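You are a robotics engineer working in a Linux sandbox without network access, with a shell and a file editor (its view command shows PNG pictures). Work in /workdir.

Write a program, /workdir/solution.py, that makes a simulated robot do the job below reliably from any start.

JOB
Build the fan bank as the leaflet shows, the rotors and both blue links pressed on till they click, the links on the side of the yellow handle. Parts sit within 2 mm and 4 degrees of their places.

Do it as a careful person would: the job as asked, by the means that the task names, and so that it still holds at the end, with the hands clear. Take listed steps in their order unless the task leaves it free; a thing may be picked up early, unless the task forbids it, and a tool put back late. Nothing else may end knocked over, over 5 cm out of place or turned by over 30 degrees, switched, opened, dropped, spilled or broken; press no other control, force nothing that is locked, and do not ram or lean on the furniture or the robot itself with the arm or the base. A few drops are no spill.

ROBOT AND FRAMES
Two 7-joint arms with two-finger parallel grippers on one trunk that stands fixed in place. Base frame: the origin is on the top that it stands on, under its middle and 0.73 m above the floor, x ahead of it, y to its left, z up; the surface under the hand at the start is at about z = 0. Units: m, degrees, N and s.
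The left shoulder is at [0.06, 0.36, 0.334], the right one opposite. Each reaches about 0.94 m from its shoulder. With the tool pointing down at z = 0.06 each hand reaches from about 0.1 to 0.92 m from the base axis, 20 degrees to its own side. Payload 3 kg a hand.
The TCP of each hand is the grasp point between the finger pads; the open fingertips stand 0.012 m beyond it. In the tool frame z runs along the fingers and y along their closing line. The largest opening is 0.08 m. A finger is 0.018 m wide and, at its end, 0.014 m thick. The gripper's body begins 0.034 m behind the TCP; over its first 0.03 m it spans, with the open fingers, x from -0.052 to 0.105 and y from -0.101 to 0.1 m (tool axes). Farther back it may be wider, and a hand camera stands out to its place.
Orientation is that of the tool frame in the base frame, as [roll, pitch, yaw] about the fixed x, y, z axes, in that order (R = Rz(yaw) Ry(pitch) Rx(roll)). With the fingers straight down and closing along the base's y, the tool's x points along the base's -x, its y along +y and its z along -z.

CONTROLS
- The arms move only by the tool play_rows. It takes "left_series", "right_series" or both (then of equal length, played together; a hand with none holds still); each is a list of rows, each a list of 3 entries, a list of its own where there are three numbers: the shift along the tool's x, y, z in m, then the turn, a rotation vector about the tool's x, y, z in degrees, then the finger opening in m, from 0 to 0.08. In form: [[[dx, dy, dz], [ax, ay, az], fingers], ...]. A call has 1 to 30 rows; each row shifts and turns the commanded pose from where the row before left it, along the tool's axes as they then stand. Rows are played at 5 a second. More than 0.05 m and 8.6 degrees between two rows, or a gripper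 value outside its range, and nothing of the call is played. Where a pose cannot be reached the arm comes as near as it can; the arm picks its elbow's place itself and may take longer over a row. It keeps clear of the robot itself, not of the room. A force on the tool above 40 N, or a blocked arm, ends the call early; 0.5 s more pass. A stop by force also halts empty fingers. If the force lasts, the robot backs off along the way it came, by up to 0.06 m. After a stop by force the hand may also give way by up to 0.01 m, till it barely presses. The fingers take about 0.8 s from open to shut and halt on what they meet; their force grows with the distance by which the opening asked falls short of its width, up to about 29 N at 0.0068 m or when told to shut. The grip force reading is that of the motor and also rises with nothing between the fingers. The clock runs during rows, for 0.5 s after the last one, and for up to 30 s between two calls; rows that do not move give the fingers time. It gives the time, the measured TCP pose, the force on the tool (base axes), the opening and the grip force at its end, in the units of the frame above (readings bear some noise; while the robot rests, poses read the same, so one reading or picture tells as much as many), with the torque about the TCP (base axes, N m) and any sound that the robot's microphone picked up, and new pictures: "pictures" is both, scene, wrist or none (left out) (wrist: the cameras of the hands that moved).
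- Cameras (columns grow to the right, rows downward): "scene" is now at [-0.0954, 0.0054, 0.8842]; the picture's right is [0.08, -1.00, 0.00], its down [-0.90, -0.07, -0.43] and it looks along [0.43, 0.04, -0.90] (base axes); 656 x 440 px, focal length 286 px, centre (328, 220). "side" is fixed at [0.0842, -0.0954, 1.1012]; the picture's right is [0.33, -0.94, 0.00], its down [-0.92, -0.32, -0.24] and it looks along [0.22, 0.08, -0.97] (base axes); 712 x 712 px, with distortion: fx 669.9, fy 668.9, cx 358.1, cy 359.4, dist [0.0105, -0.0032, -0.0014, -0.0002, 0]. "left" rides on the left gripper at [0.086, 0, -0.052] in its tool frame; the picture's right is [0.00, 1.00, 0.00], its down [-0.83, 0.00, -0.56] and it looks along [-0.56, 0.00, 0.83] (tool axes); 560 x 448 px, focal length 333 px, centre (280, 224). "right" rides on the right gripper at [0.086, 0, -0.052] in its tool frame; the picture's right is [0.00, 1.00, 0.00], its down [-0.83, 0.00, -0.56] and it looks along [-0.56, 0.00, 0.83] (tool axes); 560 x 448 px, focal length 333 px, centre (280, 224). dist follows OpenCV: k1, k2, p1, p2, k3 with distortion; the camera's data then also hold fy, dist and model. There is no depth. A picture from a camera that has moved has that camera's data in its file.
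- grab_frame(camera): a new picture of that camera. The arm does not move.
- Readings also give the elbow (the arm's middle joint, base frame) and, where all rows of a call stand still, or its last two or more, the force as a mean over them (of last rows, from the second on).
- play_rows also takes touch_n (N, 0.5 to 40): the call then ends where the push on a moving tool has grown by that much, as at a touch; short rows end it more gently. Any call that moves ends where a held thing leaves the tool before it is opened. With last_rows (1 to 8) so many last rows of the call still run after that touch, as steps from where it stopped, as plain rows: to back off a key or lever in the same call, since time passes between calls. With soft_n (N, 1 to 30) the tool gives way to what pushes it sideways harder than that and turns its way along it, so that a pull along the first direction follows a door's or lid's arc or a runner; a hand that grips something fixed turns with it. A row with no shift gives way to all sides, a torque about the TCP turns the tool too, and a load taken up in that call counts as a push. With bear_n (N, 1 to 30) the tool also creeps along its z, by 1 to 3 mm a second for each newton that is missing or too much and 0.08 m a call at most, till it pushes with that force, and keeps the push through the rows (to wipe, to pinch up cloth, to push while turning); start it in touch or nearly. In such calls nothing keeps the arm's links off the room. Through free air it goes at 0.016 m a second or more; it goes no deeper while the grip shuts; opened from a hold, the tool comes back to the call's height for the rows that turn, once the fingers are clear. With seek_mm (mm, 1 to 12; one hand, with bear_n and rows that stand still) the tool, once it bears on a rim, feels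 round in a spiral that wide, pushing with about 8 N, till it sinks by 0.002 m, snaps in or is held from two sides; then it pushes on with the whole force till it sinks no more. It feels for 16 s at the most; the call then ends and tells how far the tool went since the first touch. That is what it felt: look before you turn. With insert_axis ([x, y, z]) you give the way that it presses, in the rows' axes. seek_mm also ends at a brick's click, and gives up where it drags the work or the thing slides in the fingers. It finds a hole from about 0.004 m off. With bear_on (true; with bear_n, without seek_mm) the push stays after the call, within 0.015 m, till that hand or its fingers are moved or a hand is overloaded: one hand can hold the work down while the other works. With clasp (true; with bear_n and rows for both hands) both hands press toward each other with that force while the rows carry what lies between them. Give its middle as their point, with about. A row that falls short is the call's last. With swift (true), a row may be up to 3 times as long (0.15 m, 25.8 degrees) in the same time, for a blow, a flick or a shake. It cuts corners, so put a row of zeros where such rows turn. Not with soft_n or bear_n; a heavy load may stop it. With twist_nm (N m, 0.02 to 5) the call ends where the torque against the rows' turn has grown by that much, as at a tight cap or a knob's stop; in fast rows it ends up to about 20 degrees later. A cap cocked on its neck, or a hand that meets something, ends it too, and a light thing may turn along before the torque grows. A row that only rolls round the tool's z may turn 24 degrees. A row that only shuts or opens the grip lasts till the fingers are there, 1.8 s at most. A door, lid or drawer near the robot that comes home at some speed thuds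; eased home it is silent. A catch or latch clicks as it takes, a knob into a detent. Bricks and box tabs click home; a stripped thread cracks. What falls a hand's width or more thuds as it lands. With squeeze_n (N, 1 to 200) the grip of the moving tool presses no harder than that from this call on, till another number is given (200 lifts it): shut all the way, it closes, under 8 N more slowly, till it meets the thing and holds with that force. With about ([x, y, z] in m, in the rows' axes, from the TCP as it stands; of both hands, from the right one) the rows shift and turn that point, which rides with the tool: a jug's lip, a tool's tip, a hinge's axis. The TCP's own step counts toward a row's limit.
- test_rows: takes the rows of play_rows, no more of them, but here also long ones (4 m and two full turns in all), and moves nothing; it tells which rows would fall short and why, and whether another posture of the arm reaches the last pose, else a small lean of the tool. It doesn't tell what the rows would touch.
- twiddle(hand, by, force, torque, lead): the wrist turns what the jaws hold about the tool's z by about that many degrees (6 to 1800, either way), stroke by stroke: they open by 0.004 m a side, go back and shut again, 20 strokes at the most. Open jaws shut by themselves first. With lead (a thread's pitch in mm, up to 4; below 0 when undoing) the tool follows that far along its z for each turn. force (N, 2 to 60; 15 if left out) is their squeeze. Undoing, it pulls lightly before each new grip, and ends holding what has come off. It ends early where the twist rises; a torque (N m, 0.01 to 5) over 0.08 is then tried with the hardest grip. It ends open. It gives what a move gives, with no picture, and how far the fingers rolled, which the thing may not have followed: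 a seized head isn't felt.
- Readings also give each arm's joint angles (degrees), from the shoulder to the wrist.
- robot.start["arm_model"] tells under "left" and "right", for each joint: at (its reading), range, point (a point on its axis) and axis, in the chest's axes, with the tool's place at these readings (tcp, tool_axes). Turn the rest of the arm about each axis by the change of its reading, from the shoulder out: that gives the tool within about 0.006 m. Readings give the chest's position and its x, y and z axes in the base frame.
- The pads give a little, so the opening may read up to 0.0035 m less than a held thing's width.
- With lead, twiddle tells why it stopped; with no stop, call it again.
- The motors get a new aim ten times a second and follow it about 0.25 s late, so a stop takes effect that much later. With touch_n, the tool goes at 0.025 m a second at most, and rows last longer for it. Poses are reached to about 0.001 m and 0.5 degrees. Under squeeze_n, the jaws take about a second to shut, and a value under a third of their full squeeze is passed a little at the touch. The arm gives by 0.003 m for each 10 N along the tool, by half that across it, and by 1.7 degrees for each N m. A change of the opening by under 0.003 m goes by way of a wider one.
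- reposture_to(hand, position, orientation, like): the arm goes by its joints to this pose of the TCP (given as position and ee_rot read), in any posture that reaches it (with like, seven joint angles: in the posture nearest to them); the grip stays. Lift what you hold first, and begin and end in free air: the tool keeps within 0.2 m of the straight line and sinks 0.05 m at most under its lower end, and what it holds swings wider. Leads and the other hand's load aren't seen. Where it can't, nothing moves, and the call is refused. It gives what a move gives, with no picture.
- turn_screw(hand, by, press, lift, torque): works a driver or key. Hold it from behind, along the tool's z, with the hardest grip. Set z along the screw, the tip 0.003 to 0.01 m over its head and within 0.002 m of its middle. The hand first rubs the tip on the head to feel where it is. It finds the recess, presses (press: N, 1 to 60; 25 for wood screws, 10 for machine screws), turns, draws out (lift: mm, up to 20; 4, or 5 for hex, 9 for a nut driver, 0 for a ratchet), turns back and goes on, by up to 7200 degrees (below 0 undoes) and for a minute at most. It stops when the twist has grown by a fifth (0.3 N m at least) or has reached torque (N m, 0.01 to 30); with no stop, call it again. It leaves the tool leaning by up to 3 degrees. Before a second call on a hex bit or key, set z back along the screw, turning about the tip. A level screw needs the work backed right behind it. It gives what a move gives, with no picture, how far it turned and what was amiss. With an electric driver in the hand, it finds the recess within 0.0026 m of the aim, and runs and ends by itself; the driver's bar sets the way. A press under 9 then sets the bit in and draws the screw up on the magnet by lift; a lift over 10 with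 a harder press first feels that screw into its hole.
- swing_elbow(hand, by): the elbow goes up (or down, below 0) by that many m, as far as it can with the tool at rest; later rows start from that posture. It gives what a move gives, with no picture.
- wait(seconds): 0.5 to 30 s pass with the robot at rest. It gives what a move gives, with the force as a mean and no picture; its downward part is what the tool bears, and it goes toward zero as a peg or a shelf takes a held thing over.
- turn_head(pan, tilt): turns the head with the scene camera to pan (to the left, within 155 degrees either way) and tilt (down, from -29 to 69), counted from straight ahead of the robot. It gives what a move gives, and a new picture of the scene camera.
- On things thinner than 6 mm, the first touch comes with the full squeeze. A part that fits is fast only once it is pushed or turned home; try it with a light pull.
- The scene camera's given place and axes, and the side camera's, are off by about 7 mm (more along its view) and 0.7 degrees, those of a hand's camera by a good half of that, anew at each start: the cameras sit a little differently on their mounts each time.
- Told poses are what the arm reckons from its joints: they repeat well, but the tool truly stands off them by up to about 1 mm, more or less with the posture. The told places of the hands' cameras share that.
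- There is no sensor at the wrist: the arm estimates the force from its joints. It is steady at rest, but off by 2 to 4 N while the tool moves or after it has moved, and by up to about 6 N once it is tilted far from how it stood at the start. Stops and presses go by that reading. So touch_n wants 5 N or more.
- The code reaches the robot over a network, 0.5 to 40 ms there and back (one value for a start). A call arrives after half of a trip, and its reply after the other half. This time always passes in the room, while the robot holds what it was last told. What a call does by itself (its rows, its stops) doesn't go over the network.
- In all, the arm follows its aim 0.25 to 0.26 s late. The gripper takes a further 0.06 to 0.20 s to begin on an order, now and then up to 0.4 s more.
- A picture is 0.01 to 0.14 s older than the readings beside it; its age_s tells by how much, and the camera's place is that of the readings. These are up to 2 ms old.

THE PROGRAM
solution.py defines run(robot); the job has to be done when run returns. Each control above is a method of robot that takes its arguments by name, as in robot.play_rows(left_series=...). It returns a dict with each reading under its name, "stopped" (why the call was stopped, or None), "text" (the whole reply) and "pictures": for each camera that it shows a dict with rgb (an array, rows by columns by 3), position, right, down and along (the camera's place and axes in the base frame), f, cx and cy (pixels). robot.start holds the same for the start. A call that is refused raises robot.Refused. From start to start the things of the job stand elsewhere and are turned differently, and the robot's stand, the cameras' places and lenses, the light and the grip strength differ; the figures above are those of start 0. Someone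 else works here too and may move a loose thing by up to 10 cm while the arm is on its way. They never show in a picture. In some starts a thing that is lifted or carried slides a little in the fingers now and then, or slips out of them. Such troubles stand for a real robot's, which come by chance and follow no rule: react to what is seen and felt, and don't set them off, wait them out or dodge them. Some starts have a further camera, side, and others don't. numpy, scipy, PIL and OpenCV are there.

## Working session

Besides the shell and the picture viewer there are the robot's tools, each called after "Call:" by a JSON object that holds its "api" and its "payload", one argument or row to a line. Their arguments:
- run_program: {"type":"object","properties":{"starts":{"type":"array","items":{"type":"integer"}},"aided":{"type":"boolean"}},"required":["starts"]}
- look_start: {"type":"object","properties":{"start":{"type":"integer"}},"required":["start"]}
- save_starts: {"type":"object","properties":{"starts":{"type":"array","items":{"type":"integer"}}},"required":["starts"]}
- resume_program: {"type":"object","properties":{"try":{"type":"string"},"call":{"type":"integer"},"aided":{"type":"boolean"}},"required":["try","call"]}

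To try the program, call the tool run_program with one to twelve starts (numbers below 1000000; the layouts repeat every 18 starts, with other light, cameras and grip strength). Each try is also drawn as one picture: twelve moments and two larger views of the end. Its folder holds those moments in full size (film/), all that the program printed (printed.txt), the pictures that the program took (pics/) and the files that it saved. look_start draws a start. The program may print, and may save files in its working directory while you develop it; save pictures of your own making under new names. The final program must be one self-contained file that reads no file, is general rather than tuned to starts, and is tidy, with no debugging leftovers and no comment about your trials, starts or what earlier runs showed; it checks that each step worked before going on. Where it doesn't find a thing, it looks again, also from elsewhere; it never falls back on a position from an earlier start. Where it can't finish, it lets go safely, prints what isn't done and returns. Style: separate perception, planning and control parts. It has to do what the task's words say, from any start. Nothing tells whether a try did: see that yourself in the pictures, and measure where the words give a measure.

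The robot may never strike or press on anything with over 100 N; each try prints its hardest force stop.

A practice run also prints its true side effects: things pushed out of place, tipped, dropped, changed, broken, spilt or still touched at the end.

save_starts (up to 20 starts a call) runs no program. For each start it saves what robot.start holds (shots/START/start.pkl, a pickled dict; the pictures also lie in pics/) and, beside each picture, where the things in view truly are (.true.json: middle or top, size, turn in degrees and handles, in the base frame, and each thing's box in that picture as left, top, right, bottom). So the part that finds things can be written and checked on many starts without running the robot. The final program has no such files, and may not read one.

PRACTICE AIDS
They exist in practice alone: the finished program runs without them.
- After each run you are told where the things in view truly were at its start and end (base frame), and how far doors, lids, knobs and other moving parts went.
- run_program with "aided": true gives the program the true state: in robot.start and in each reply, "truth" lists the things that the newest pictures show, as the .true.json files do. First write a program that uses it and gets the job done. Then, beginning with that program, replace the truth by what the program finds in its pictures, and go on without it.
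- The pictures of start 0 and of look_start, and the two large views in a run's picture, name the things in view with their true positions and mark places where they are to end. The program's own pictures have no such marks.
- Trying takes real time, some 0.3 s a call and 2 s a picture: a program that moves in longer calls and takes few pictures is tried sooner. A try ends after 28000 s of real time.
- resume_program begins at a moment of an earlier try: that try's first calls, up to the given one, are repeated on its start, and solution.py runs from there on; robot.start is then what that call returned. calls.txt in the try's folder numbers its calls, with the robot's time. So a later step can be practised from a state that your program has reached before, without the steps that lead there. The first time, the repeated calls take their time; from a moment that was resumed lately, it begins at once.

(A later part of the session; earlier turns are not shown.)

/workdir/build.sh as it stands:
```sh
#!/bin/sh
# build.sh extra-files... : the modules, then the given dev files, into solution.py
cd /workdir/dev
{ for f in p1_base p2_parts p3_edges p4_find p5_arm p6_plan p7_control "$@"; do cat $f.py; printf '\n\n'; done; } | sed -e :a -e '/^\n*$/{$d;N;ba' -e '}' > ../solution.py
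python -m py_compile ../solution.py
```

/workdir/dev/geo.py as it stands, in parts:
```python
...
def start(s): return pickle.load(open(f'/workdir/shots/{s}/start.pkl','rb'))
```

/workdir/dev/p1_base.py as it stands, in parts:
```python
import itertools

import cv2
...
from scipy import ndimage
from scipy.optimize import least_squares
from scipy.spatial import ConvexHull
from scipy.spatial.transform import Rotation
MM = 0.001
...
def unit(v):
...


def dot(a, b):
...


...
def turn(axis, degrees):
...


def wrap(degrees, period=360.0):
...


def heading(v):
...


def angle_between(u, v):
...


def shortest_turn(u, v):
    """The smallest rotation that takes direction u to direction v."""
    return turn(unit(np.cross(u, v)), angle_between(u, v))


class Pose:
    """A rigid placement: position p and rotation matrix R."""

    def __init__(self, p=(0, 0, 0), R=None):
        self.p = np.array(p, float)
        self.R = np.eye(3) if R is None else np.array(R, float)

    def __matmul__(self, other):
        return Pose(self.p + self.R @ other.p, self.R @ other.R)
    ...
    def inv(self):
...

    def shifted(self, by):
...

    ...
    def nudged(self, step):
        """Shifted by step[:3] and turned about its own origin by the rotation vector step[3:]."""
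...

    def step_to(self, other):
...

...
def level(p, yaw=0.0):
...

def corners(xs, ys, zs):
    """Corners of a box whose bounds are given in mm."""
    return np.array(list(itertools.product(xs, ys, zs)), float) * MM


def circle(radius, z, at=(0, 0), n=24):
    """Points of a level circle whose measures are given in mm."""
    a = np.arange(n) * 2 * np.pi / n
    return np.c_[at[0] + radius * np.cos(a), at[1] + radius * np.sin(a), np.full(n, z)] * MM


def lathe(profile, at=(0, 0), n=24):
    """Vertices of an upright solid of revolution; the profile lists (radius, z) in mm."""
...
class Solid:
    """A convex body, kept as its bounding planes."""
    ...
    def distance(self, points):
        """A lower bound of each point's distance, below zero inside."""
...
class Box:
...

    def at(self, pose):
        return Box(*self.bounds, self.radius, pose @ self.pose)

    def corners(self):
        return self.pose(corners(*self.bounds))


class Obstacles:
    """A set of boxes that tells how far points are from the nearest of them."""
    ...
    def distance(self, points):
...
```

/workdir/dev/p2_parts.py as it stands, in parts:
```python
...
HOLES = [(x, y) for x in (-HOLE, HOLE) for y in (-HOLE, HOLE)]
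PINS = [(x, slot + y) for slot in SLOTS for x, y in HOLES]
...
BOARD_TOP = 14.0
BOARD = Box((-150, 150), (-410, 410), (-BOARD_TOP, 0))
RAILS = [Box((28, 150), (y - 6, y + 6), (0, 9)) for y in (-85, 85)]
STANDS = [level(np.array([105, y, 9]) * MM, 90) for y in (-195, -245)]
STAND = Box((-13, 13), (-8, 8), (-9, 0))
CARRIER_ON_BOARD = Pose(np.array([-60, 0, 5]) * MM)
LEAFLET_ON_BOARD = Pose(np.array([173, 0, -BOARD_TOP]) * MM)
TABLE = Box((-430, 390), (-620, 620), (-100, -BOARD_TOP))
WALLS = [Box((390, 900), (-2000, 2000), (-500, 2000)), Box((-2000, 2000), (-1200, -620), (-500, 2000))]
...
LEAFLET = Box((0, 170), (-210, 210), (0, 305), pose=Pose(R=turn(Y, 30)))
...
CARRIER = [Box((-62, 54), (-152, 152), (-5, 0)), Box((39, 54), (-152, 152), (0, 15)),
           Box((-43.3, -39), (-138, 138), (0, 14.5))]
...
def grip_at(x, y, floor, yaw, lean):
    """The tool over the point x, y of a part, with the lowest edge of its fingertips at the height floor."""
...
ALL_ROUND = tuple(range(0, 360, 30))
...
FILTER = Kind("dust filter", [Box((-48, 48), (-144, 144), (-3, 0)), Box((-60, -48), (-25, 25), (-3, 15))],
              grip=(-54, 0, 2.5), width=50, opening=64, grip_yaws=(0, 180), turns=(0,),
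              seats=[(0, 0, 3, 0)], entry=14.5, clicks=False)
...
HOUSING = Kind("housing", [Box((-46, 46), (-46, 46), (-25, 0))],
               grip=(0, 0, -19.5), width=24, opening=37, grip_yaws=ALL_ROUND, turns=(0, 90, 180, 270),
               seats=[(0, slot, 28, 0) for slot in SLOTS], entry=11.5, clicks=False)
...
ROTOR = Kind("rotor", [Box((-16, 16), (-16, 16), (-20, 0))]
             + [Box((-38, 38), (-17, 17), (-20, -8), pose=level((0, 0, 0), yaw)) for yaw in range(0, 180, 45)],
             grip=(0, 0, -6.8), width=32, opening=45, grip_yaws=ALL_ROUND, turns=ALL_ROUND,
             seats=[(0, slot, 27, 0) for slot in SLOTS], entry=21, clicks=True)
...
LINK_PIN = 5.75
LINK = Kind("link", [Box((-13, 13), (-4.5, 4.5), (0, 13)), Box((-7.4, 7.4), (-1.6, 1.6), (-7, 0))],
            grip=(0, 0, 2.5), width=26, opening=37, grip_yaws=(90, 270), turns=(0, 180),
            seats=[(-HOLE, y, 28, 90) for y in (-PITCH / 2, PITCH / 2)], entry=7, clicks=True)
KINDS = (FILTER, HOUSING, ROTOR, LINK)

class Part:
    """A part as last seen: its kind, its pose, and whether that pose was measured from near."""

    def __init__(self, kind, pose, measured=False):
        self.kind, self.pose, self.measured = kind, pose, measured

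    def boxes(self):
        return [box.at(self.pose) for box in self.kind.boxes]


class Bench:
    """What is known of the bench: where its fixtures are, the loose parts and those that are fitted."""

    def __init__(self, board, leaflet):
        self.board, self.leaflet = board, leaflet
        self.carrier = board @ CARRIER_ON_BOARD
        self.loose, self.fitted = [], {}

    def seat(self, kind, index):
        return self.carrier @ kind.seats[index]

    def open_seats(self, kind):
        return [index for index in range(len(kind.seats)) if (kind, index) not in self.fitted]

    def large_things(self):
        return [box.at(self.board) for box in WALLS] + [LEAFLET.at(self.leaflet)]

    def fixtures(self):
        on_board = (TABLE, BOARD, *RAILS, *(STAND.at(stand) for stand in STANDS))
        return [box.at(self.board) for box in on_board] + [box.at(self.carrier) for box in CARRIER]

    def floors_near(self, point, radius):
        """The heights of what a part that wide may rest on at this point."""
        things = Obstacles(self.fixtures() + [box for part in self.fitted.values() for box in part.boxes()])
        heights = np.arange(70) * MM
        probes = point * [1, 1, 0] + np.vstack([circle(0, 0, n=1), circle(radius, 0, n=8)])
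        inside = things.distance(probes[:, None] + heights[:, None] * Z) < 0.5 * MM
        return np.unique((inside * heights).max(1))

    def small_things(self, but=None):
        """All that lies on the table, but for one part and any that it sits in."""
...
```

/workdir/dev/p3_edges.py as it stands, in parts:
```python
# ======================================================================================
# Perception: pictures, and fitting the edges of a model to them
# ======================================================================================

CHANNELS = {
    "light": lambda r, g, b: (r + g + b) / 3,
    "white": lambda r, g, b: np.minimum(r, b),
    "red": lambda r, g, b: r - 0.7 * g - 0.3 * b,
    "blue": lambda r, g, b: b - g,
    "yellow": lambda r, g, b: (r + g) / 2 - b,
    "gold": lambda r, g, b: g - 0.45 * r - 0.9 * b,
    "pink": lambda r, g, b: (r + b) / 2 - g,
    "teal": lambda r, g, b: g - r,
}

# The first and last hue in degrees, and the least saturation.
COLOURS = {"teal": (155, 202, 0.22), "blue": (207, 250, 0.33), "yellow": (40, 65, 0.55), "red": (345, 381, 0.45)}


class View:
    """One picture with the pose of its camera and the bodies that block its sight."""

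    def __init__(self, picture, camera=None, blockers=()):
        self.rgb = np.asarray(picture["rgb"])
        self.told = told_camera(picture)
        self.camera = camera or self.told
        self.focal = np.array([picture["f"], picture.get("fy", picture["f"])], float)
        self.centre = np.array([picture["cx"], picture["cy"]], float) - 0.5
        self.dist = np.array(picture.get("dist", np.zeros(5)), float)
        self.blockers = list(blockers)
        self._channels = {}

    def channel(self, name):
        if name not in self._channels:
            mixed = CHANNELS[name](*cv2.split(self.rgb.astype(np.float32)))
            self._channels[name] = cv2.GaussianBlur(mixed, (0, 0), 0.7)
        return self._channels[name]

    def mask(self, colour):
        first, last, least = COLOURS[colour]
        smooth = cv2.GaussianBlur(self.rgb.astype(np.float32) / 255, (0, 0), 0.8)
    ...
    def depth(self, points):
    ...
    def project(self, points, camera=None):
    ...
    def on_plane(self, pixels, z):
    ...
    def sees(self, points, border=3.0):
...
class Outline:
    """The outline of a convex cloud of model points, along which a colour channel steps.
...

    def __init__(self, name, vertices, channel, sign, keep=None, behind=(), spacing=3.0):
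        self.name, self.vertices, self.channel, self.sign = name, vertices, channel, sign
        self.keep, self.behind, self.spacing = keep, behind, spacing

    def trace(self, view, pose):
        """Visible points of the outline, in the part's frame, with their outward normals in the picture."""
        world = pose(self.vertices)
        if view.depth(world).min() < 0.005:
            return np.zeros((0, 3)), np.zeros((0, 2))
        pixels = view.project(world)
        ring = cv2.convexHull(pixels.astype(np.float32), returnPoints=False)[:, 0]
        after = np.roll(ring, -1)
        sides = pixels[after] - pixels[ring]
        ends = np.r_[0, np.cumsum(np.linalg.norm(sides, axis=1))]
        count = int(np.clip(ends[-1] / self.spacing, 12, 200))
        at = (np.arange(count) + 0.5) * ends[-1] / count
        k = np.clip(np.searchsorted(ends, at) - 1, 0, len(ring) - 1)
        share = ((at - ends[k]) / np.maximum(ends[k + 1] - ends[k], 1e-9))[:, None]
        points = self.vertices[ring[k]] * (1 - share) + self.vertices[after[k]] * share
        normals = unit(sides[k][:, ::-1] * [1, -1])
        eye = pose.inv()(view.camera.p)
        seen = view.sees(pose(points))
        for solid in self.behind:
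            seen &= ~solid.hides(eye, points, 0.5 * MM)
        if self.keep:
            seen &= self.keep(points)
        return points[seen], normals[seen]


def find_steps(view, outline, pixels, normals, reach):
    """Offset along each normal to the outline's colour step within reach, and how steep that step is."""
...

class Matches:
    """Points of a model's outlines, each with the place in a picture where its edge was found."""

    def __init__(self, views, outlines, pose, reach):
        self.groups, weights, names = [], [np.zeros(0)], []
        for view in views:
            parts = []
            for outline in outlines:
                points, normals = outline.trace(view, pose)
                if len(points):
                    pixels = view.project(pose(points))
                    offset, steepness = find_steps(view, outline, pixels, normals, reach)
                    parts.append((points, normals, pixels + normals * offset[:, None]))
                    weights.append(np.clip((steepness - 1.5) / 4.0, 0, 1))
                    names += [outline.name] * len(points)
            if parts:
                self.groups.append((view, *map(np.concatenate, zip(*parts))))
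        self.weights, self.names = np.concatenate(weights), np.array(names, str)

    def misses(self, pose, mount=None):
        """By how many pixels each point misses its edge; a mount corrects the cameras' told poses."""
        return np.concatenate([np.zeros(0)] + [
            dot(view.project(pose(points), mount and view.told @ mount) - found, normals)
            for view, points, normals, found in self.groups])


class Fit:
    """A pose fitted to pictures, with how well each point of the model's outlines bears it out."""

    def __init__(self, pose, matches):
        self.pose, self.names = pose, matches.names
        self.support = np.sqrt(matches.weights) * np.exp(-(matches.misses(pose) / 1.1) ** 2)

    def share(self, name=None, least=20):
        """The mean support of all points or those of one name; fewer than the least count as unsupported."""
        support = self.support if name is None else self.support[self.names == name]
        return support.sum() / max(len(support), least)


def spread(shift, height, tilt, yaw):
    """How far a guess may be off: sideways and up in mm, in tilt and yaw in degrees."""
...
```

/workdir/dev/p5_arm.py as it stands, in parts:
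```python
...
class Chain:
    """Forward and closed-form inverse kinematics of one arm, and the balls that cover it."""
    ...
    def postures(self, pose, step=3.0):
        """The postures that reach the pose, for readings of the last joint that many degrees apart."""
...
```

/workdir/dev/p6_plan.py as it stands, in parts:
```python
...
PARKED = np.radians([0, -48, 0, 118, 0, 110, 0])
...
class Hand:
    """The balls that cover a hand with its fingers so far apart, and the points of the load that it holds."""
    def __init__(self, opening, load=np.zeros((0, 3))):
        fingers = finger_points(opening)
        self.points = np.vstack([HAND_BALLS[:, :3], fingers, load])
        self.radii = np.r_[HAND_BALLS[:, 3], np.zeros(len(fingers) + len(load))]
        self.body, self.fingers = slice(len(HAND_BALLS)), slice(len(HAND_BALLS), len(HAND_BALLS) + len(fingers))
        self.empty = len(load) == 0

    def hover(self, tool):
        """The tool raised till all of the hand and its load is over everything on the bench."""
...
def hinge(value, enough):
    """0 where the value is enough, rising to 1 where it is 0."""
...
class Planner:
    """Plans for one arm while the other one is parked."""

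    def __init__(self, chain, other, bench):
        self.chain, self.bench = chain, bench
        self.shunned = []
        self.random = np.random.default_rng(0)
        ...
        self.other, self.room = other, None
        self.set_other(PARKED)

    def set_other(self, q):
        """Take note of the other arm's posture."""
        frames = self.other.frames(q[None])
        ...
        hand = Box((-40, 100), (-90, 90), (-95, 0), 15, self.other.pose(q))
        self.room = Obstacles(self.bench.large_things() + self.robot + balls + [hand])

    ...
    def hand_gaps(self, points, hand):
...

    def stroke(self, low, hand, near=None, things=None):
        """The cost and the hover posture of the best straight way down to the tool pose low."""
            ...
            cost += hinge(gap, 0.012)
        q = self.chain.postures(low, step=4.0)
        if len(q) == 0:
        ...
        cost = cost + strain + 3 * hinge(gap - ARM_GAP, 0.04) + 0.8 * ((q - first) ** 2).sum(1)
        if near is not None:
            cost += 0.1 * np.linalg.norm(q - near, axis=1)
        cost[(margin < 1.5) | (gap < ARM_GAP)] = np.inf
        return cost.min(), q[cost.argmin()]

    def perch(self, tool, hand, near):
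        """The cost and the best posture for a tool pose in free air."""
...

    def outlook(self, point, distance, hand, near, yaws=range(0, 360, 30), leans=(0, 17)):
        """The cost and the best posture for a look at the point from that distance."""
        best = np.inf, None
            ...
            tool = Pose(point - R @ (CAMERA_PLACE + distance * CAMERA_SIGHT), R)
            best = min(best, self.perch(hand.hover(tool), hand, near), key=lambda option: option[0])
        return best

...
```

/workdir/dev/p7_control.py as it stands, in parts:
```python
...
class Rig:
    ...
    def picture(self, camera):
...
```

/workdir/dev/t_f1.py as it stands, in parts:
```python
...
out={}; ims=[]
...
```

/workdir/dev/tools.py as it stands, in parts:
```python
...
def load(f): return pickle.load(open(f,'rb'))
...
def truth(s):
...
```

```bash
cd /workdir
python - <<'E'
s=open('dev/p3_edges.py').read()
s=s.replace('''"gold": lambda r, g, b: g - 0.45 * r - 0.9 * b,''','''"gold": lambda r, g, b: np.minimum(r, 1.25 * g) - 1.5 * b,''').replace('''    "blue": lambda''','''    "green": lambda r, g, b: g,
    "blue": lambda''')
a=s.index('class Matches:')
s=s[:a]+'''class Matches:
    """Points of a model's outlines, each with the place in a picture where its edge was found."""

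    def __init__(self, view, outlines, pose, reach):
        self.view = view
        parts = [(np.zeros((0, 3)), np.zeros((0, 2)), np.zeros((0, 2)), np.zeros(0))]
        for outline in outlines:
            points, normals = outline.trace(view, pose)
            if len(points):
                pixels = view.project(pose(points))
                offset, steepness = find_steps(view, outline, pixels, normals, reach)
                parts.append((points, normals, pixels + normals * offset[:, None],
                              np.clip((steepness - 1.5) / 4.0, 0, 1)))
        self.points, self.normals, self.found, self.weights = map(np.concatenate, zip(*parts))

    def misses(self, pose, camera=None):
        """By how many pixels each point misses its edge."""
        return dot(self.view.project(pose(self.points), camera) - self.found, self.normals)


class Fit:
    """A model's pose with the share of its visible outlines that the picture bears out."""

    def __init__(self, view, outlines, pose):
        matches = Matches(view, outlines, pose, 2)
        self.pose = pose
        self.support = np.sqrt(matches.weights) * np.exp(-(matches.misses(pose) / 1.1) ** 2)
        self.share = self.support.sum() / max(len(self.support), 40)
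        self.good = self.share > 0.55


def spread(shift, height, tilt, yaw):
    """How far a guess may be off: sideways and up in mm, in tilt and yaw in degrees."""
    return np.r_[np.array([shift, shift, height]) * MM, np.radians([tilt, tilt, yaw])]


def robust_step(misses, weights, drift, doubt, reach):
    """The change of the unknowns that brings misses(change) near zero, leaving out stray edges.

    drift is how far the unknowns have come from their guess, and doubt how far that guess may be off.
    """
    count = len(doubt)
    base = misses(np.zeros(count))
    J = np.stack([(misses(1e-5 * e) - base) / 1e-5 for e in np.eye(count)], 1)
    prior, step = np.diag(1 / doubt ** 2), np.zeros(count)
    for cut in np.array([1.5, 1.0, 0.7, 0.6]) * reach:
        trust = weights * np.maximum(1 - ((base + J @ step) / cut) ** 2, 0) ** 2
        step = -np.linalg.solve(J.T @ (J * trust[:, None]) + prior, J.T @ (trust * base) + prior @ drift)
    return step


def fit_model(view, outlines, guess, doubt, reaches=(8, 5, 3, 2, 2), start=None):
    """Pull a model's outlines onto the picture's edges, looking for them so many pixels away in each round."""
    pose = start or guess
    for reach in reaches:
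        matches = Matches(view, outlines, pose, reach)
        pose = pose.nudged(robust_step(lambda step: matches.misses(pose.nudged(step)), matches.weights,
                                       guess.step_to(pose), doubt, reach))
    return Fit(view, outlines, pose)


def best_fit(view, outlines, guesses, doubt):
    """Fit from many guesses, going on with the better ones after each stage."""
    field = [(guess, None) for guess in guesses]
    for reaches in ((10, 6), (5, 3), (3, 2, 2)):
        field = [(guess, fit_model(view, outlines, guess, doubt, reaches, fit and fit.pose)) for guess, fit in field]
        field = sorted(field, key=lambda entry: -entry[1].share)[:max(3, len(field) // 3)]
    return field[0][1]
'''
s=s.replace("def __init__(self, name, vertices, channel, sign, keep=None, behind=(), spacing=3.0):\n        self.name, self.vertices, self.channel, self.sign = name, vertices, channel, sign","def __init__(self, vertices, channel, sign, keep=None, behind=(), spacing=3.0):\n        self.vertices, self.channel, self.sign = vertices, channel, sign")
s=s.replace('''    def trace(self, view, pose):''','''    def at(self, pose):
        """The same outline in a frame in which its part has this pose."""
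        behind = [Solid(pose(solid.vertices)) for solid in self.behind]
        return Outline(pose(self.vertices), self.channel, self.sign, self.keep, behind, self.spacing)

    def trace(self, view, pose):''')
s=s.replace('''    def channel(self, name):''','''    def blocked_by(self, blockers):
        """The same view with more bodies in its way, each a pose and a solid."""
        view = copy.copy(self)
        view.blockers = self.blockers + blockers
        return view

    def channel(self, name):''')
open('dev/p3_edges.py','w').write(s)
s=open('dev/p1_base.py').read()
s=s.replace("import itertools\n","import copy\nimport itertools\n").replace("from scipy.optimize import least_squares\n","")
s=s.replace('''def circle(radius''','''def bevelled(box, bevel):
    """Corners of a box whose edges are cut back by so many mm."""
    outer = np.array(box.bounds, float)
    inner = outer + [bevel, -bevel]
    return np.vstack([corners(*np.where(axis[:, None], outer, inner)) for axis in np.eye(3)])


def circle(radius''')
a=s.index("def shortest_turn"); b=s.index("class Pose"); s=s[:a]+s[b:]
open('dev/p1_base.py','w').write(s)
E
cat > dev/p4_find.py <<'E'
# ======================================================================================
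# Perception: what the things look like
# ======================================================================================

def patches(mask):
    """The middles and the areas in pixels of a mask's patches."""
    _, _, stats, middles = cv2.connectedComponentsWithStats(mask.astype(np.uint8), connectivity=4)
    return middles[1:], stats[1:, cv2.CC_STAT_AREA]


def by_colour(colour, least, most):
    """A finder of the pixels amid patches of that colour, with an area between these in square mm."""
    def find(view, _table):
        return [pixel for pixel, area in zip(*patches(view.mask(colour)))
                if least < area * (view.depth(view.on_plane([pixel], 0.025)[0]) / view.focal[0] / MM) ** 2 < most]
    return find


def by_ring(channel, radius, height, cell, least):
    """A finder of the pixels amid level rings at about that height, across which the channel rises outward.

    It looks at the table from straight above, in cells that many mm wide, and lets the edges vote.
    """
    cells = round(radius / cell)
    span = np.arange(-cells - 4, cells + 5)
    across = np.stack(np.meshgrid(span, span, indexing="ij"), -1)
    ring = np.exp(-((np.linalg.norm(across, axis=-1) - radius / cell) / 1.5) ** 2)
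    kernel = np.float32(unit(across) * (ring / ring.sum())[..., None])

    def find(view, table):
        xs, ys = np.meshgrid(*(np.arange(*bounds, cell) for bounds in table.bounds[:2]), indexing="ij")
        grid = table.pose(np.stack([xs, ys, np.full(xs.shape, height - BOARD_TOP)], -1) * MM)
        pixels = np.float32(view.project(grid))
        flat = cv2.remap(view.channel(channel), pixels, None, cv2.INTER_LINEAR, borderMode=cv2.BORDER_REPLICATE)
        slope = np.stack(np.gradient(cv2.GaussianBlur(flat, (0, 0), 1.0)), -1)
        slope /= np.linalg.norm(slope, axis=-1, keepdims=True) + 3.0
        votes = sum(cv2.filter2D(slope[..., k], -1, kernel[..., k]) for k in (0, 1))
        peaks = (votes > least) & (votes == ndimage.maximum_filter(votes, 2 * cells))
        return pixels[peaks][np.argsort(-votes[peaks])[:8]]
    return find


class Look:
    """How a kind of part shows in pictures.

    The finder gives pixels where its point mark may be. It may rest in any of the attitudes, turned by any of the
    yaws; doubt tells how far such a guess may be off. solids are the bodies with which it hides other things.
    """

    def __init__(self, outlines, solids, finder, mark, yaws, doubt, attitudes=(np.eye(3),)):
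        self.outlines, self.solids = outlines, solids
        self.finder, self.mark = finder, np.array(mark) * MM
        self.yaws, self.doubt, self.attitudes = yaws, doubt, attitudes


def filter_look():
    plate, handle = Solid(FILTER.boxes[0].corners()), Solid(bevelled(FILTER.boxes[1], 0.9))
    outlines = [Outline(plate.vertices, "green", -1, behind=[handle], spacing=6),
                Outline(handle.vertices, "yellow", 1, behind=[Solid(plate.vertices + 2 * MM * X)], spacing=4)]
    outlines += [Outline(circle(2.5, 0, at), "light", -1, behind=[handle], spacing=1.5) for at in PINS]
    return Look(outlines, [plate, handle], by_colour("yellow", 200, 2500), (-54, 0, 8),
                range(0, 360, 15), spread(6, 3, 2, 8))


def housing_look():
    top = np.vstack([circle(3, 0, (x, y), 16) for x in (-43, 43) for y in (-43, 43)])
    outlines = [Outline(top, "white", 1), Outline(circle(43.75, 0, n=72), "white", -1),
                Outline(lathe([(12, -21), (12, -13), (9.7, -10)], n=36), "red", 1)]
    outlines += [Outline(circle(2.15, 0, at), "white", -1, spacing=1.5) for at in HOLES]
    return Look(outlines, [Solid(HOUSING.points())], by_ring("white", 43.75, 35, 2.0, 0.27), (0, 0, 0),
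                range(0, 90, 15), spread(5, 6, 8, 10))


def rotor_look():
    outlines = [Outline(circle(11.15, 0, n=48), "pink", -1, spacing=1.5),
                Outline(lathe([(15.2, 0), (16, -0.8)], n=48), "light", 0)]
    solids = [Solid(lathe([(16, 0), (16, -20)])), Solid(lathe([(42, -8), (42, -20)]))]
    return Look(outlines, solids, by_ring("pink", 11.15, 32, 1.2, 0.36), (0, 0, 0), (0,), spread(5, 1.5, 2, 0.01))


def link_look():
    body = Solid(bevelled(LINK.boxes[0], 0.8))
    pins = [Solid(lathe([(1.5, 0), (1.5, -4.5), (0.6, -6.7)], (x, 0), 12)) for x in (-LINK_PIN, LINK_PIN)]
    outlines = [Outline(body.vertices, "blue", 1, behind=pins, spacing=1.5)]
    outlines += [Outline(pin.vertices, "gold", 1, behind=[body], spacing=1.5) for pin in pins]
    return Look(outlines, [Solid(LINK.points())], by_colour("blue", 60, 750), (0, 0, 6.5), range(0, 360, 30),
                spread(3, 0.6, 1.5, 15), attitudes=(np.eye(3), turn(X, 90), turn(X, 180), turn(Y, 90)))


LOOKS = {FILTER: filter_look(), HOUSING: housing_look(), ROTOR: rotor_look(), LINK: link_look()}

BOARD_OUTLINES = [Outline(corners(*BOARD.bounds[:2], (0,)), "teal", 1)]
LEAFLET_OUTLINES = [Outline(LEAFLET.pose(corners((0,), *LEAFLET.bounds[1:])), "white", 1)]
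PIN_OUTLINES = [Outline(lathe([(1.9, 0), (1.9, 11.5), (1.05, 14.5)], at, 16), "red", 1, spacing=2,
                        keep=lambda points: points[:, 2] > 3.5 * MM) for at in PINS]
STAND_OUTLINES = [Outline(corners((x - 2, x + 2), (-8, 8), (-9, 0)), "teal", -1, spacing=2) for x in (-11, 0, 11)]
LEAFLET_SOLID = Solid(LEAFLET.corners())
LIP_SOLID = Solid(corners((49, 54), (-152, 152), (0, 15)))


def blockers_of(*parts):
    return [(part.pose, solid) for part in parts for solid in LOOKS[part.kind].solids]


def finger_blockers(tool, opening):
    half = opening / MM / 2
    return [(tool, Solid(np.vstack([corners((-9.5, 9.5), (side * (half - 1), side * (half + 15)), (-7, 12)),
                                    corners((-11, 11), (side * (half + 10), side * (half + 28)), (-37,))])))
            for side in (-1, 1)]


# ======================================================================================
# Perception: finding and measuring the things
# ======================================================================================

def find_bench(view):
    """The board and the leaflet behind it in a picture of the whole table, or None."""
    teal = ndimage.binary_opening(view.mask("teal"), iterations=2)
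    if teal.sum() < 500:
        return None
    points = view.on_plane(np.argwhere(teal)[:, ::-1], BOARD_TOP * MM)
    (x, y), (width, height), yaw = cv2.minAreaRect(np.float32(points[:, :2]))
    rough = level((x, y, BOARD_TOP * MM), wrap(yaw + 90 * (width > height), 180))
    sideways = [Pose(y * MM * Y) for y in range(-120, 121, 20)]
    board = best_fit(view, BOARD_OUTLINES, [rough @ shift for shift in sideways], spread(30, 10, 0.7, 3))
    guesses = [board.pose @ LEAFLET_ON_BOARD @ shift.shifted(x * MM * X) for x in (0, 30) for shift in sideways]
    leaflet = best_fit(view, LEAFLET_OUTLINES, guesses, spread(20, 2, 0.5, 5))
    if min(board.share, leaflet.share) < 0.4:
        return None
    return Bench(board.pose, board.pose.inv() @ leaflet.pose)


def find_pins(view, carrier):
    """The carrier's pose by its pins, from a guess that may be some centimetres off, or None."""
    middles, areas = patches(view.mask("red"))
    middles = middles[(areas > 8) & (areas < 900)]
    pins = carrier(np.c_[PINS, np.full(len(PINS), 7)] * MM)
    expected = view.project(pins)[view.sees(pins)]
    shifts = (middles[:, None] - expected).reshape(-1, 2)
    shifts = shifts[np.linalg.norm(shifts, axis=1) < 60]
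    if len(shifts) == 0:
        return None
    apart = np.linalg.norm(shifts[:, None, None] + expected[:, None] - middles, axis=-1).min(2)
    shifts = shifts[np.argsort(np.minimum(apart, 10).sum(1))[:6]] / view.focal * view.depth(carrier.p)
    fit = best_fit(view, PIN_OUTLINES, [carrier.shifted(view.camera.R[:, :2] @ shift) for shift in shifts],
                   spread(15, 15, 2, 3))
    return fit.pose if fit.good else None


def calibrate(sightings, carrier):
    """A hand camera's mount and the carrier's pose, from views of the pins and the pose found in each."""
    matches = [Matches(view, PIN_OUTLINES, pose, 2) for view, pose in sightings]
    weights = np.concatenate([match.weights for match in matches])
    doubt = np.r_[spread(30, 0.03, 0.02, 0.1), spread(1, 1, 0.2, 0.2)]
    found = np.zeros(12)

    def misses(step):
        pose, mount = carrier.nudged((found + step)[:6]), Pose().nudged((found + step)[6:])
        return np.concatenate([match.misses(pose, match.view.told @ mount) for match in matches])

    for reach in (200, 40, 10, 6, 6):
        found += robust_step(misses, weights, found, doubt, reach)
    return Pose().nudged(found[6:]), carrier.nudged(found[:6])


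def resting_guesses(view, pixel, kind, floors):
    """The poses in which a part rests on one of the floors and shows its mark at the pixel."""
    look = LOOKS[kind]
    for floor, attitude, yaw in itertools.product(floors, look.attitudes, look.yaws):
        R = turn(Z, yaw) @ attitude
        height = floor - ((kind.points() - look.mark) @ R[2]).min()
        yield Pose(view.on_plane([pixel], height)[0] - R @ look.mark, R)


def spot(view, kind, bench):
    """The parts of one kind that a picture shows on the table, other than those that are fitted."""
    look, parts = LOOKS[kind], []
    table = TABLE.at(bench.board)
    view = view.blocked_by([(bench.leaflet, LEAFLET_SOLID)])
    radius = 0.7 * np.linalg.norm(kind.points() - look.mark, axis=1).max() / MM
    for pixel in look.finder(view, table):
        point = view.on_plane([pixel], 0.025)
        if Obstacles([table]).distance(point)[0] < 0.03 and view.sees(point)[0]:
            guesses = resting_guesses(view, pixel, kind, bench.floors_near(point[0], radius))
            fit = best_fit(view, look.outlines, guesses, look.doubt)
            part = Part(kind, fit.pose)
            if fit.good and not any(part.is_like(other) for other in parts + list(bench.fitted.values())):
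                parts.append(part)
    return parts


def take_stock(view, bench):
    """Bring the list of loose parts up to date with a wide picture."""
    for kind in KINDS:
        if bench.open_seats(kind):
            seen = spot(view, kind, bench)
            gone = [part for part in bench.loose_of(kind) if any(part.is_like(other) for other in seen)
                    or view.sees(part.pose(kind.points()), border=10).all()]
            bench.loose = [part for part in bench.loose if part not in gone] + seen


def measure(view, part):
    """The pose of a part that lies about where it was last seen, or None."""
    look = LOOKS[part.kind]
    guesses = [part.pose] + [part.pose.shifted(shift) for shift in circle(5, 0, n=6)]
    fit = best_fit(view, look.outlines, guesses, look.doubt)
    return fit.pose if fit.good else None


def measure_hold(view, tool, load):
    """The pose of a held part in the tool's frame, or None. It may have slid along the pads or turned on them."""
    outlines = LOOKS[load.kind].outlines
    fit = fit_model(view, outlines, tool @ load.pose, spread(1, 1, 1.5, 1.5))
    if fit.share < 0.7:
        pivot = Pose(6 * MM * Z)
        slides = [pivot @ Pose((x * MM, 0, z * MM), turn(Y, angle)) @ pivot.inv()
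                  for x in (-4, 0, 4) for z in (-2, 1.5, 5) for angle in (-16, -8, 0, 8, 16)]
        slid = best_fit(view, outlines, [tool @ slide @ load.pose for slide in slides], spread(2, 2, 3, 1.5))
        if slid.share > fit.share + 0.06:
            fit = slid
    return tool.inv() @ fit.pose if fit.good else None


def measure_carrier(view, bench, guess, doubt):
    """The carrier's pose by the free pins and the fitted housings, or None where too little of them shows."""
    fitted = {key: Part(key[0], guess @ key[0].seats[key[1]]) for key in bench.fitted}
    outlines = [pin for k, pin in enumerate(PIN_OUTLINES) if (HOUSING, k // len(HOLES)) not in fitted]
    housings = [Solid(HOUSING.seats[index](HOUSING.points())) for kind, index in fitted if kind is HOUSING]
    outlines = [Outline(pin.vertices, pin.channel, pin.sign, pin.keep, housings, pin.spacing) for pin in outlines]
    outlines += [outline.at(HOUSING.seats[index]) for kind, index in fitted if kind is HOUSING
                 for outline in LOOKS[HOUSING].outlines]
    blockers = [(guess, LIP_SOLID)] + blockers_of(*(part for part in fitted.values() if part.kind is not HOUSING))
    fit = fit_model(view.blocked_by(blockers), outlines, guess, doubt, (6, 4, 3, 2, 2))
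    return fit.pose if fit.good else None


def measure_stand(view, guess, doubt):
    fit = fit_model(view, STAND_OUTLINES, guess, doubt, (6, 4, 3, 2, 2))
    return fit.pose if fit.good else None
E
python - <<'E'
s=open('/workdir/dev/p2_parts.py').read()
a=s.index("class Part:")
s=s[:a]+'''class Part:
    """A part as last seen."""

    def __init__(self, kind, pose):
        self.kind, self.pose = kind, pose

    def boxes(self):
        return [box.at(self.pose) for box in self.kind.boxes]

    def is_like(self, other):
        """Whether both are sightings of the same part."""
        return self.kind is other.kind and self.pose.gap_to(other.pose)[0] < min(0.6 * self.kind.width, 0.02)

    def gap_to(self, pose):
        """Distance and angle to the nearest pose in which the part would look as it does in this one."""
        if self.kind is ROTOR:
            return self.pose.gap_to(pose)[0], angle_between(self.pose.R[:, 2], pose.R[:, 2])
        return min((self.pose.gap_to(pose @ level((0, 0, 0), yaw)) for yaw in self.kind.turns), key=lambda g: g[1])


class Bench:
    """What is known of the bench: where its fixtures are, the loose parts and those that are fitted."""

    def __init__(self, board, leaflet_on_board):
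        self.leaflet_on_board = flattened(leaflet_on_board, -BOARD_TOP * MM)
        self.board = flattened(board, BOARD_TOP * MM)
        self.loose, self.fitted = [], {}

    @property
    def carrier(self):
        return self.board @ CARRIER_ON_BOARD

    @property
    def leaflet(self):
        return self.board @ self.leaflet_on_board

    def seat(self, kind, index):
        return self.carrier @ kind.seats[index]

    def open_seats(self, kind):
        return [index for index in range(len(kind.seats)) if (kind, index) not in self.fitted]

    def loose_of(self, kind):
        return [part for part in self.loose if part.kind is kind]

    def lacks(self, kind):
        return len(self.loose_of(kind)) < len(self.open_seats(kind))

    def large_things(self):
        return [box.at(self.board) for box in WALLS] + [LEAFLET.at(self.leaflet)]

    def fixtures(self):
        on_board = (TABLE, BOARD, *RAILS, *(STAND.at(stand) for stand in STANDS))
        return [box.at(self.board) for box in on_board] + [box.at(self.carrier) for box in CARRIER]

    def small_things(self, but=None, within=None):
        """All that lies on the table, but for one part and any round part whose middle is near a point."""
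        boxes = self.fixtures()
        for part in self.loose + list(self.fitted.values()):
            around = (within is not None and part.kind in (HOUSING, ROTOR)
                      and np.linalg.norm((part.pose.p - within)[:2]) < 0.02)
            if part is not but and not around:
                boxes += part.boxes()
        return Obstacles(boxes)

    def floors_near(self, point, radius):
        """The heights of what a part with that radius in mm may rest on at this point."""
        things = Obstacles(self.fixtures() + [box for part in self.fitted.values() for box in part.boxes()])
        heights = np.arange(70) * MM
        probes = point * [1, 1, 0] + np.vstack([np.zeros(3), circle(radius, 0, n=8)])
        inside = things.distance(probes[:, None] + heights[:, None] * Z) < 0.5 * MM
        return np.unique((inside * heights).max(1))
'''
s=s.replace("Pose(np.array([173, 0, -BOARD_TOP]) * MM)","Pose(np.array([175, 0, -BOARD_TOP]) * MM)")
open('/workdir/dev/p2_parts.py','w').write(s)
s=open('/workdir/dev/p1_base.py').read()
s=s.replace('''def corners(xs''','''def flattened(pose, z):
    return level((*pose.p[:2], z), pose.yaw)


def corners(xs''')
open('/workdir/dev/p1_base.py','w').write(s)

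s=open('/workdir/dev/p6_plan.py').read()
s=s.replace("        self.empty = len(load) == 0\n","")
s=s.replace('''    def __init__(self, chain, other, bench):
        self.chain, self.bench = chain, bench
''','''    def __init__(self, chain, other):
        self.chain = chain
''').replace('''        self.set_other(PARKED)

    def set_other(self, q):
        """Take note of the other arm's posture."""''','''
    def set_room(self, things, q=PARKED):
        """Take note of the large things in the room and of the other arm's posture."""''').replace("Obstacles(self.bench.large_things() + self.robot","Obstacles(things + self.robot")
a=s.index("    def stroke("); b=s.index("        q = self.chain.postures(low")
s=s[:a]+'''    def stroke(self, low, hand, things, near):
        """The cost and the hover posture of the best straight way down to the tool pose low."""
        heights = np.linspace(0, hand.hover(low).p[2] - low.p[2], 7)
        points = low(hand.points) + np.r_[0, 3 * MM, heights[1::2], heights[-1]][:, None, None] * Z
        room = self.hand_gaps(points, hand).min()
        body = (things.distance(points[:, hand.body]) - hand.radii[hand.body]).min()
        fingers = things.distance(points[:, hand.fingers]).min(1)
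        if room < 6 * MM or body < 2 * MM or fingers.min() < 0.3 * MM:
            return np.inf, None
        cost = 2 * hinge(room, 0.03) + hinge(body, 0.012) + 3 * hinge(fingers[1:].min(), 3.5 * MM)
'''+s[b:]
s=s.replace('''        if near is not None:
            cost += 0.1 * np.linalg.norm(q - near, axis=1)
''','''        cost += 0.1 * np.linalg.norm(q - near, axis=1)
''')
s=s.replace("def outlook(self, point, distance, hand, near, yaws=range(0, 360, 30), leans=(0, 17)):","def outlook(self, point, distance, hand, near, yaws=ALL_ROUND, leans=(34, 17)):")
s=s.replace('''            best = min(best, self.perch(hand.hover(tool), hand, near), key=lambda option: option[0])
''','''            cost, q = self.perch(hand.hover(tool), hand, near)
            best = min(best, (cost + abs(lean - leans[0]) / 50, q), key=lambda option: option[0])
''')
s=s.replace('''"""The cost and the best posture for a look at the point from that distance."""''','''"""The cost and the best posture for a look at the point from that distance; the first lean is preferred."""''')
s+='''

# ======================================================================================
# Planning: how to take a part and where to bring it
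# ======================================================================================

LEANS = (0, 10, -10, 20, -20, 28, -28)
SKIM = 0.9                       # mm between the fingertips and what a flat part lies on
STAND_TILT = 13.0                # a link that is let go on a stand with this tilt settles upright
SPOTS = [(x, y) for y in (-290, -340, 290, 340) for x in (20, -50, 90)]


class Grip:
    """A way to hold a part: the tool's pose in the part's frame, the width there and the opening to come with."""

    def __init__(self, tool, width, opening, bias):
        self.tool, self.width, self.opening, self.bias = tool, width, opening, bias


class Goal:
    """A pose to bring a part to, given in a frame that can be measured anew.

    place is "seat", "stand" or "spot", and the last entry metres of the way down are guided.
    """

    def __init__(self, place, frame, local, entry, index=None, bias=0.0):
        self.place, self.frame, self.local, self.entry = place, frame, local, entry
        self.index, self.bias = index, bias

    @property
    def pose(self):
        return self.frame @ self.local


class Move:
    """A planned move of a part: by which arm, with what grip, from what hover posture and to which goals."""

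    def __init__(self, cost=np.inf, arm=None, grip=None, posture=None, goals=()):
        self.cost, self.arm, self.grip, self.posture, self.goals = cost, arm, grip, posture, goals


def lean_bias(lean):
    return (lean / 25) ** 2


def upright_grips(kind):
    """Grips from above; a link may also be taken higher up or with less room, to get by its neighbours."""
    x, y, floor = kind.grip
    lifts, narrowings = ((0, 3, 5.5), (0, 5)) if kind is LINK else ((0,), (0,))
    return [Grip(grip_at(x, y, floor + lift, yaw, lean), kind.width, kind.opening - narrowing * MM,
                 lean_bias(lean) + 0.15 * lift + 0.1 * narrowing)
            for yaw, lean, lift, narrowing in itertools.product(kind.grip_yaws, LEANS, lifts, narrowings)]


def slanted_grips():
    """Grips on the ends of a lying link, slanted toward its pins so far that the hand can stand it up."""
    lying = Pose(R=turn(X, 90))
    return [Grip(lying.inv() @ grip_at(0, -back, SKIM - 4.5, yaw, lean), LINK.width, LINK.opening - narrowing * MM,
                 bias + 0.1 * narrowing)
            for back, yaw, lean, bias in ((11.6, 270, 45, 0.0), (11.0, 90, -32, 0.5)) for narrowing in (0, 5)]


def any_grips(pose):
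    """Grips from above along each level axis of a link in any attitude."""
    grips = []
    for k, axis in enumerate(pose.R.T):
        if abs(axis[2]) < 0.5:
            frame = level(pose(6.5 * MM * Z), heading(axis))
            points = (frame.inv() @ pose)(LINK.points()) / MM
            low, high = points.min(0), points.max(0)
            floor = max(low[2] + SKIM, points[:8, 2].max() - 9)
            width = (high[0] - low[0]) * MM
            for yaw, lean, aside, room in itertools.product((90, 270), (0, 15, -15, 28, -28), (0, 5, -5), (11, 6)):
                tool = pose.inv() @ frame @ grip_at((low[0] + high[0]) / 2, aside, floor, yaw, lean)
                grips.append(Grip(tool, width, width + room * MM,
                                  lean_bias(lean) + 0.7 * k + 0.1 * abs(aside) + 0.1 * (11 - room)))
    return grips


def seat_goals(bench, part):
    """The next open seat, or the one that the part is on already, with each turn that fits."""
    kind = part.kind
    index = min(bench.open_seats(kind), key=lambda k: part.pose.gap_to(bench.seat(kind, k))[0] > 0.03)
    return [Goal("seat", bench.carrier, kind.seats[index] @ level((0, 0, 0), yaw), kind.entry, index)
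            for yaw in kind.turns]


def stand_goals(bench, part):
    tilted = Pose(4.5 * MM * np.sin(np.radians(STAND_TILT)) * Z, turn(X, STAND_TILT))
    stands = [bench.board @ stand for stand in STANDS]
    return [Goal("stand", stand, level((0, 0, 0), yaw) @ tilted, LINK.entry) for stand in stands for yaw in (0, 180)
            if all(other is part or other.pose.gap_to(stand)[0] > 0.025 for other in bench.loose)]


def spot_goals(bench, part, attitude):
    """Free spots on the board on which the part could lie in this attitude, turned in any way."""
    things, points = bench.small_things(but=part), part.kind.points()
    goals = []
    for (x, y), yaw in itertools.product(SPOTS, range(0, 360, 45)):
        R = turn(Z, yaw) @ attitude
        goal = Goal("spot", bench.board, Pose((x * MM, y * MM, -(points @ R[2]).min()), R), 0.0)
        around = goal.pose.p * [1, 1, 0] + np.vstack([circle(k * np.abs(points).max() / MM, BOARD_TOP + 5, n=16)
                                                      for k in (0, 0.8, 1.6)])
        if things.distance(around).min() > 4.9 * MM:
            goals.append(goal)
    return goals


def choose_goal(planner, bench, part, grip, goals, near, bound=np.inf, known=None):
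    """The cost, the goal and its hover posture that are best for a part in this grip, if under the bound."""
    hand = Hand(grip.opening, grip.tool.inv()(part.kind.points()))
    best, known = (bound, None, None), {} if known is None else known
    for goal in goals:
        if goal.bias < best[0]:
            low = goal.pose @ grip.tool
            key = (grip.opening, *(low.p.round(4) + 0.0), *(low.R.round(2).flatten() + 0.0))
            if key not in known:
                known[key] = planner.stroke(low, hand, bench.small_things(part, goal.pose.p), near)
            cost, q = known[key]
            if goal.bias + cost < best[0]:
                best = goal.bias + cost, goal, q
    return best


def choose_move(arms, bench, part, grips, goals, failed=()):
    """The best move of a part. arms maps each arm to its bias; failed lists tool poses that did not work."""
    things, best = bench.small_things(part, part.pose.p), Move()
    known = {arm: {} for arm in arms}
    for grip, arm in sorted(itertools.product(grips, arms), key=lambda pair: pair[0].bias + arms[pair[1]]):
        low = part.pose @ grip.tool
        cost = grip.bias + arms[arm] + 1.5 * sum(np.all(np.less(low.gap_to(tool), (3 * MM, 8))) for tool in failed)
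        if cost + 0.4 < best.cost:
            taking, q = arm.planner.stroke(low, Hand(grip.opening), things, arm.joints)
            if cost + taking + 0.2 < best.cost:
                putting, goal, _ = choose_goal(arm.planner, bench, part, grip, goals, q,
                                               best.cost - cost - taking, known[arm])
                if goal:
                    best = Move(cost + taking + putting, arm, grip, q, goals)
    return best


def plan_move(arms, bench, part, failed=()):
    """The part's next move: to its seat or, for a link that does not stand upright, a step toward that."""
    if part.kind is not LINK or part.pose.tilt < 30:
        return choose_move(arms, bench, part, upright_grips(part.kind), seat_goals(bench, part), failed)
    if abs(part.pose.R[2, 1]) < 0.85:
        along = part.pose.R[:, 0 if abs(part.pose.R[2, 0]) < 0.5 else 1]
        tipped = turn(X, 45) @ turn(Z, -heading(along)) @ part.pose.R
        return choose_move(arms, bench, part, any_grips(part.pose), spot_goals(bench, part, tipped)[:16], failed)
    if part.pose.R[2, 1] < 0:
        part.pose = part.pose @ level((0, 0, 0), 180)
    stands = stand_goals(bench, part)
    direct = choose_move(arms, bench, part, slanted_grips(), stands, failed)
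    if direct.cost < 4.0:
        return direct
    others, spots = copy.copy(bench), spot_goals(bench, part, turn(X, 90))[:32]
    others.loose = [other for other in bench.loose if other is not part]
    for goal in spots:
        goal.bias = 1.0 + choose_move(arms, others, Part(LINK, goal.pose), slanted_grips()[:1], stands).cost
    spots = sorted(spots, key=lambda goal: goal.bias)[:4]
    detour = choose_move(arms, bench, part, any_grips(part.pose), spots, failed)
    return min(direct, detour, key=lambda move: move.cost)
'''
open('/workdir/dev/p6_plan.py','w').write(s)
E
cat > dev/t_plan.py <<'E'
for f in ('p1_base','p2_parts','p3_edges','p5_arm','p6_plan','tools'): exec(open(f'/workdir/dev/{f}.py').read())
class A:
    def __init__(s,side,pl): s.side,s.planner,s.joints=side,pl,PARKED
def setup(s):
    d=load(f'/workdir/shots/{s}/start.pkl'); T=truth(s); chest=Pose(d['chest position'],np.array(d['chest axes']).T)
    C={k:Chain(d['arm_model'][k],chest) for k in ('left','right')}
    B=[t for t in T if 'board' in t['name']][0]['centre']; L=[t for t in T if 'leaflet' in t['name']][0]['centre']
    bench=Bench(level([B[0],B[1],0.014]),level([L[0]-0.095-B[0],L[1]-B[1],0]))
    for t in T:
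        c=np.array(t['centre'])
        if 'housing' in t['name']: bench.loose.append(Part(HOUSING,level([c[0],c[1],0.039],t['yaw'])))
        if 'rotor' in t['name']: bench.loose.append(Part(ROTOR,level(c+[0,0,0.010],t['yaw'])))
        if 'filter' in t['name']: P=level([c[0],c[1],0.026],t['yaw']+90); bench.loose.append(Part(FILTER,P@Pose([0.006,0,0])))
        if 'link' in t['name']:
            if t['tilt']: c[2]-=0.0005
            P=Pose(c,turn(Z,t['yaw'])@turn(X,t['tilt'])); bench.loose.append(Part(LINK,P@Pose([0,0,-0.003])))
    arms=[A('left',Planner(C['left'],C['right'])),A('right',Planner(C['right'],C['left']))]
    for a in arms: a.planner.set_room(bench.large_things())
    return bench,arms
if __name__=='__main__':
  for s in map(int,sys.argv[1:]):
    bench,arms=setup(s); line='%2d'%s; t0=time.time(); act=None
    for kind in KINDS:
        line+=' '+kind.name.split()[-1][0].upper()+':'
        for it in range(8):
            if not bench.open_seats(kind): break
            part=bench.loose_of(kind)[0]; m=plan_move({a:0.3*(a is not act) for a in arms},bench,part)
            if not m.arm: line+=' NONE'; bench.loose.remove(part); bench.fitted[kind,bench.open_seats(kind)[0]]=Part(kind,bench.seat(kind,bench.open_seats(kind)[0])); continue
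            act=m.arm; c,g,q=choose_goal(m.arm.planner,bench,part,m.grip,m.goals,m.posture)
            tool=part.pose@m.grip.tool; lean=np.degrees(np.arcsin(tool.R[2,0]))
            line+=' %s%.1f'%(m.arm.side[0],m.cost)+('/%d'%round(lean) if abs(lean)>1 else '')+('*' if abs(m.posture[4])>1.8 else '')+{'seat':'','stand':'>st','spot':'>SPOT'}[g.place]
            if g.place=='seat': bench.loose.remove(part); bench.fitted[kind,g.index]=Part(kind,g.pose)
            else: part.pose=g.pose if g.place=='spot' else g.frame
    print(line,'%.0fs'%(time.time()-t0),flush=True)
E
export OMP_NUM_THREADS=1 OPENBLAS_NUM_THREADS=1; (python dev/t_plan.py 0 1 2 3 4 5 6 7 8 > /tmp/p1.txt 2>&1 &  python dev/t_plan.py 9 10 11 12 13 14 15 16 17 > /tmp/p2.txt 2>&1; wait); cat /tmp/p1.txt /tmp/p2.txt
```

```text
 0 F: l0.9/10 H: r1.4/-10 r0.8 r0.5 R: l0.8 l1.1/-10 l0.7 L: r6.4/-32>st r0.6/10 NONE 15s
 1 F: l1.0/10 H: l1.6/20 r2.4/-20 r0.6 R: l2.4/28 r2.5/28 r0.7/10 L: l2.1/-10 NONE 16s
 2 F: l1.0/10 H: r1.6/20 r1.4/10 r0.5 R: l1.3/-10 l2.6/-20 l0.9/-10 L: r5.5/-10* l5.0/-32>st l0.8 19s
 3 F: l1.4/-10 H: r0.9 l1.6/20 l0.6 R: l0.5 l1.2/-10 l0.7 L: l4.7/-32>st l0.7 NONE 14s
 4 F: l0.9/10 H: l1.0/10 r1.1 r0.5 R: l1.3/-10 r2.0/28 r0.5 L: l5.5/-32>st l0.7 r9.1/-32>st r0.6/10 18s
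 5 F: l0.9/10 H: l0.5 r1.5/-10 r0.5 R: l1.3/-10 r2.0/28 r0.5 L: NONE NONE 18s
 6 F: l0.9/10 H: l1.2/20 r1.4/-10 r0.5 R: l1.3/-10 r2.0/28 r0.5 L: NONE NONE 20s
 7 F: l0.9/10 H: r0.9 l1.5/20 l0.6/10 R: l0.4 l0.8/-10 r0.8 L: NONE NONE 21s
 8 F: l1.4/-10 H: r0.9 r1.0/-10 r0.8/-10 R: l0.7 l0.8/-10 r0.8 L: NONE l4.8/-32>st l0.8/10 18s
 9 F: l0.9/10 H: r1.0 r1.2/-10 r0.6 R: l0.8 l1.1/-10 l0.7 L: r6.0/-32>st r0.6/10 r5.7/-32>st r0.6 15s
10 F: l1.0/10 H: l1.4/20 r1.1 r0.5 R: l1.3/-10 l2.6/-20 l0.9/-10 L: NONE r1.8 17s
11 F: l0.9/10 H: r1.0 r0.9/-10 l0.7 R: l0.5 l1.2/-10 l0.7 L: l2.0/-10 NONE 12s
12 F: l0.9/10 H: r1.2/-10 l2.5/-10* r0.9 R: r0.7/10 l0.9 l1.0/10 L: NONE l2.3/20 18s
13 F: l0.9/10 H: r1.2/-10 l1.5/20 l0.8/10 R: l0.4 l0.6 l1.0/10 L: l1.8 l2.1/10 11s
14 F: l0.9/10 H: l0.5 r1.8/-10 r0.6/10 R: l1.3/-10 r2.0/28 r0.5 L: r9.7/-32>st l1.0 NONE 18s
15 F: l0.9/10 H: r1.1 r2.0/-20 r0.5 R: l0.8 l1.1/-10 l0.7 L: r5.6/-32>st r0.6/10 l5.3/-32>st r0.8 20s
16 F: l0.9/10 H: r0.9 r1.1/-10 r0.5 R: l0.8 l1.2/-10 l0.7 L: r1.7 NONE 13s
17 F: l0.9/10 H: l0.7/10 r1.9/-10 r0.6 R: l1.3/-10 r2.0/28 r0.5 L: r8.8/-32>st l1.0 NONE 27s
```

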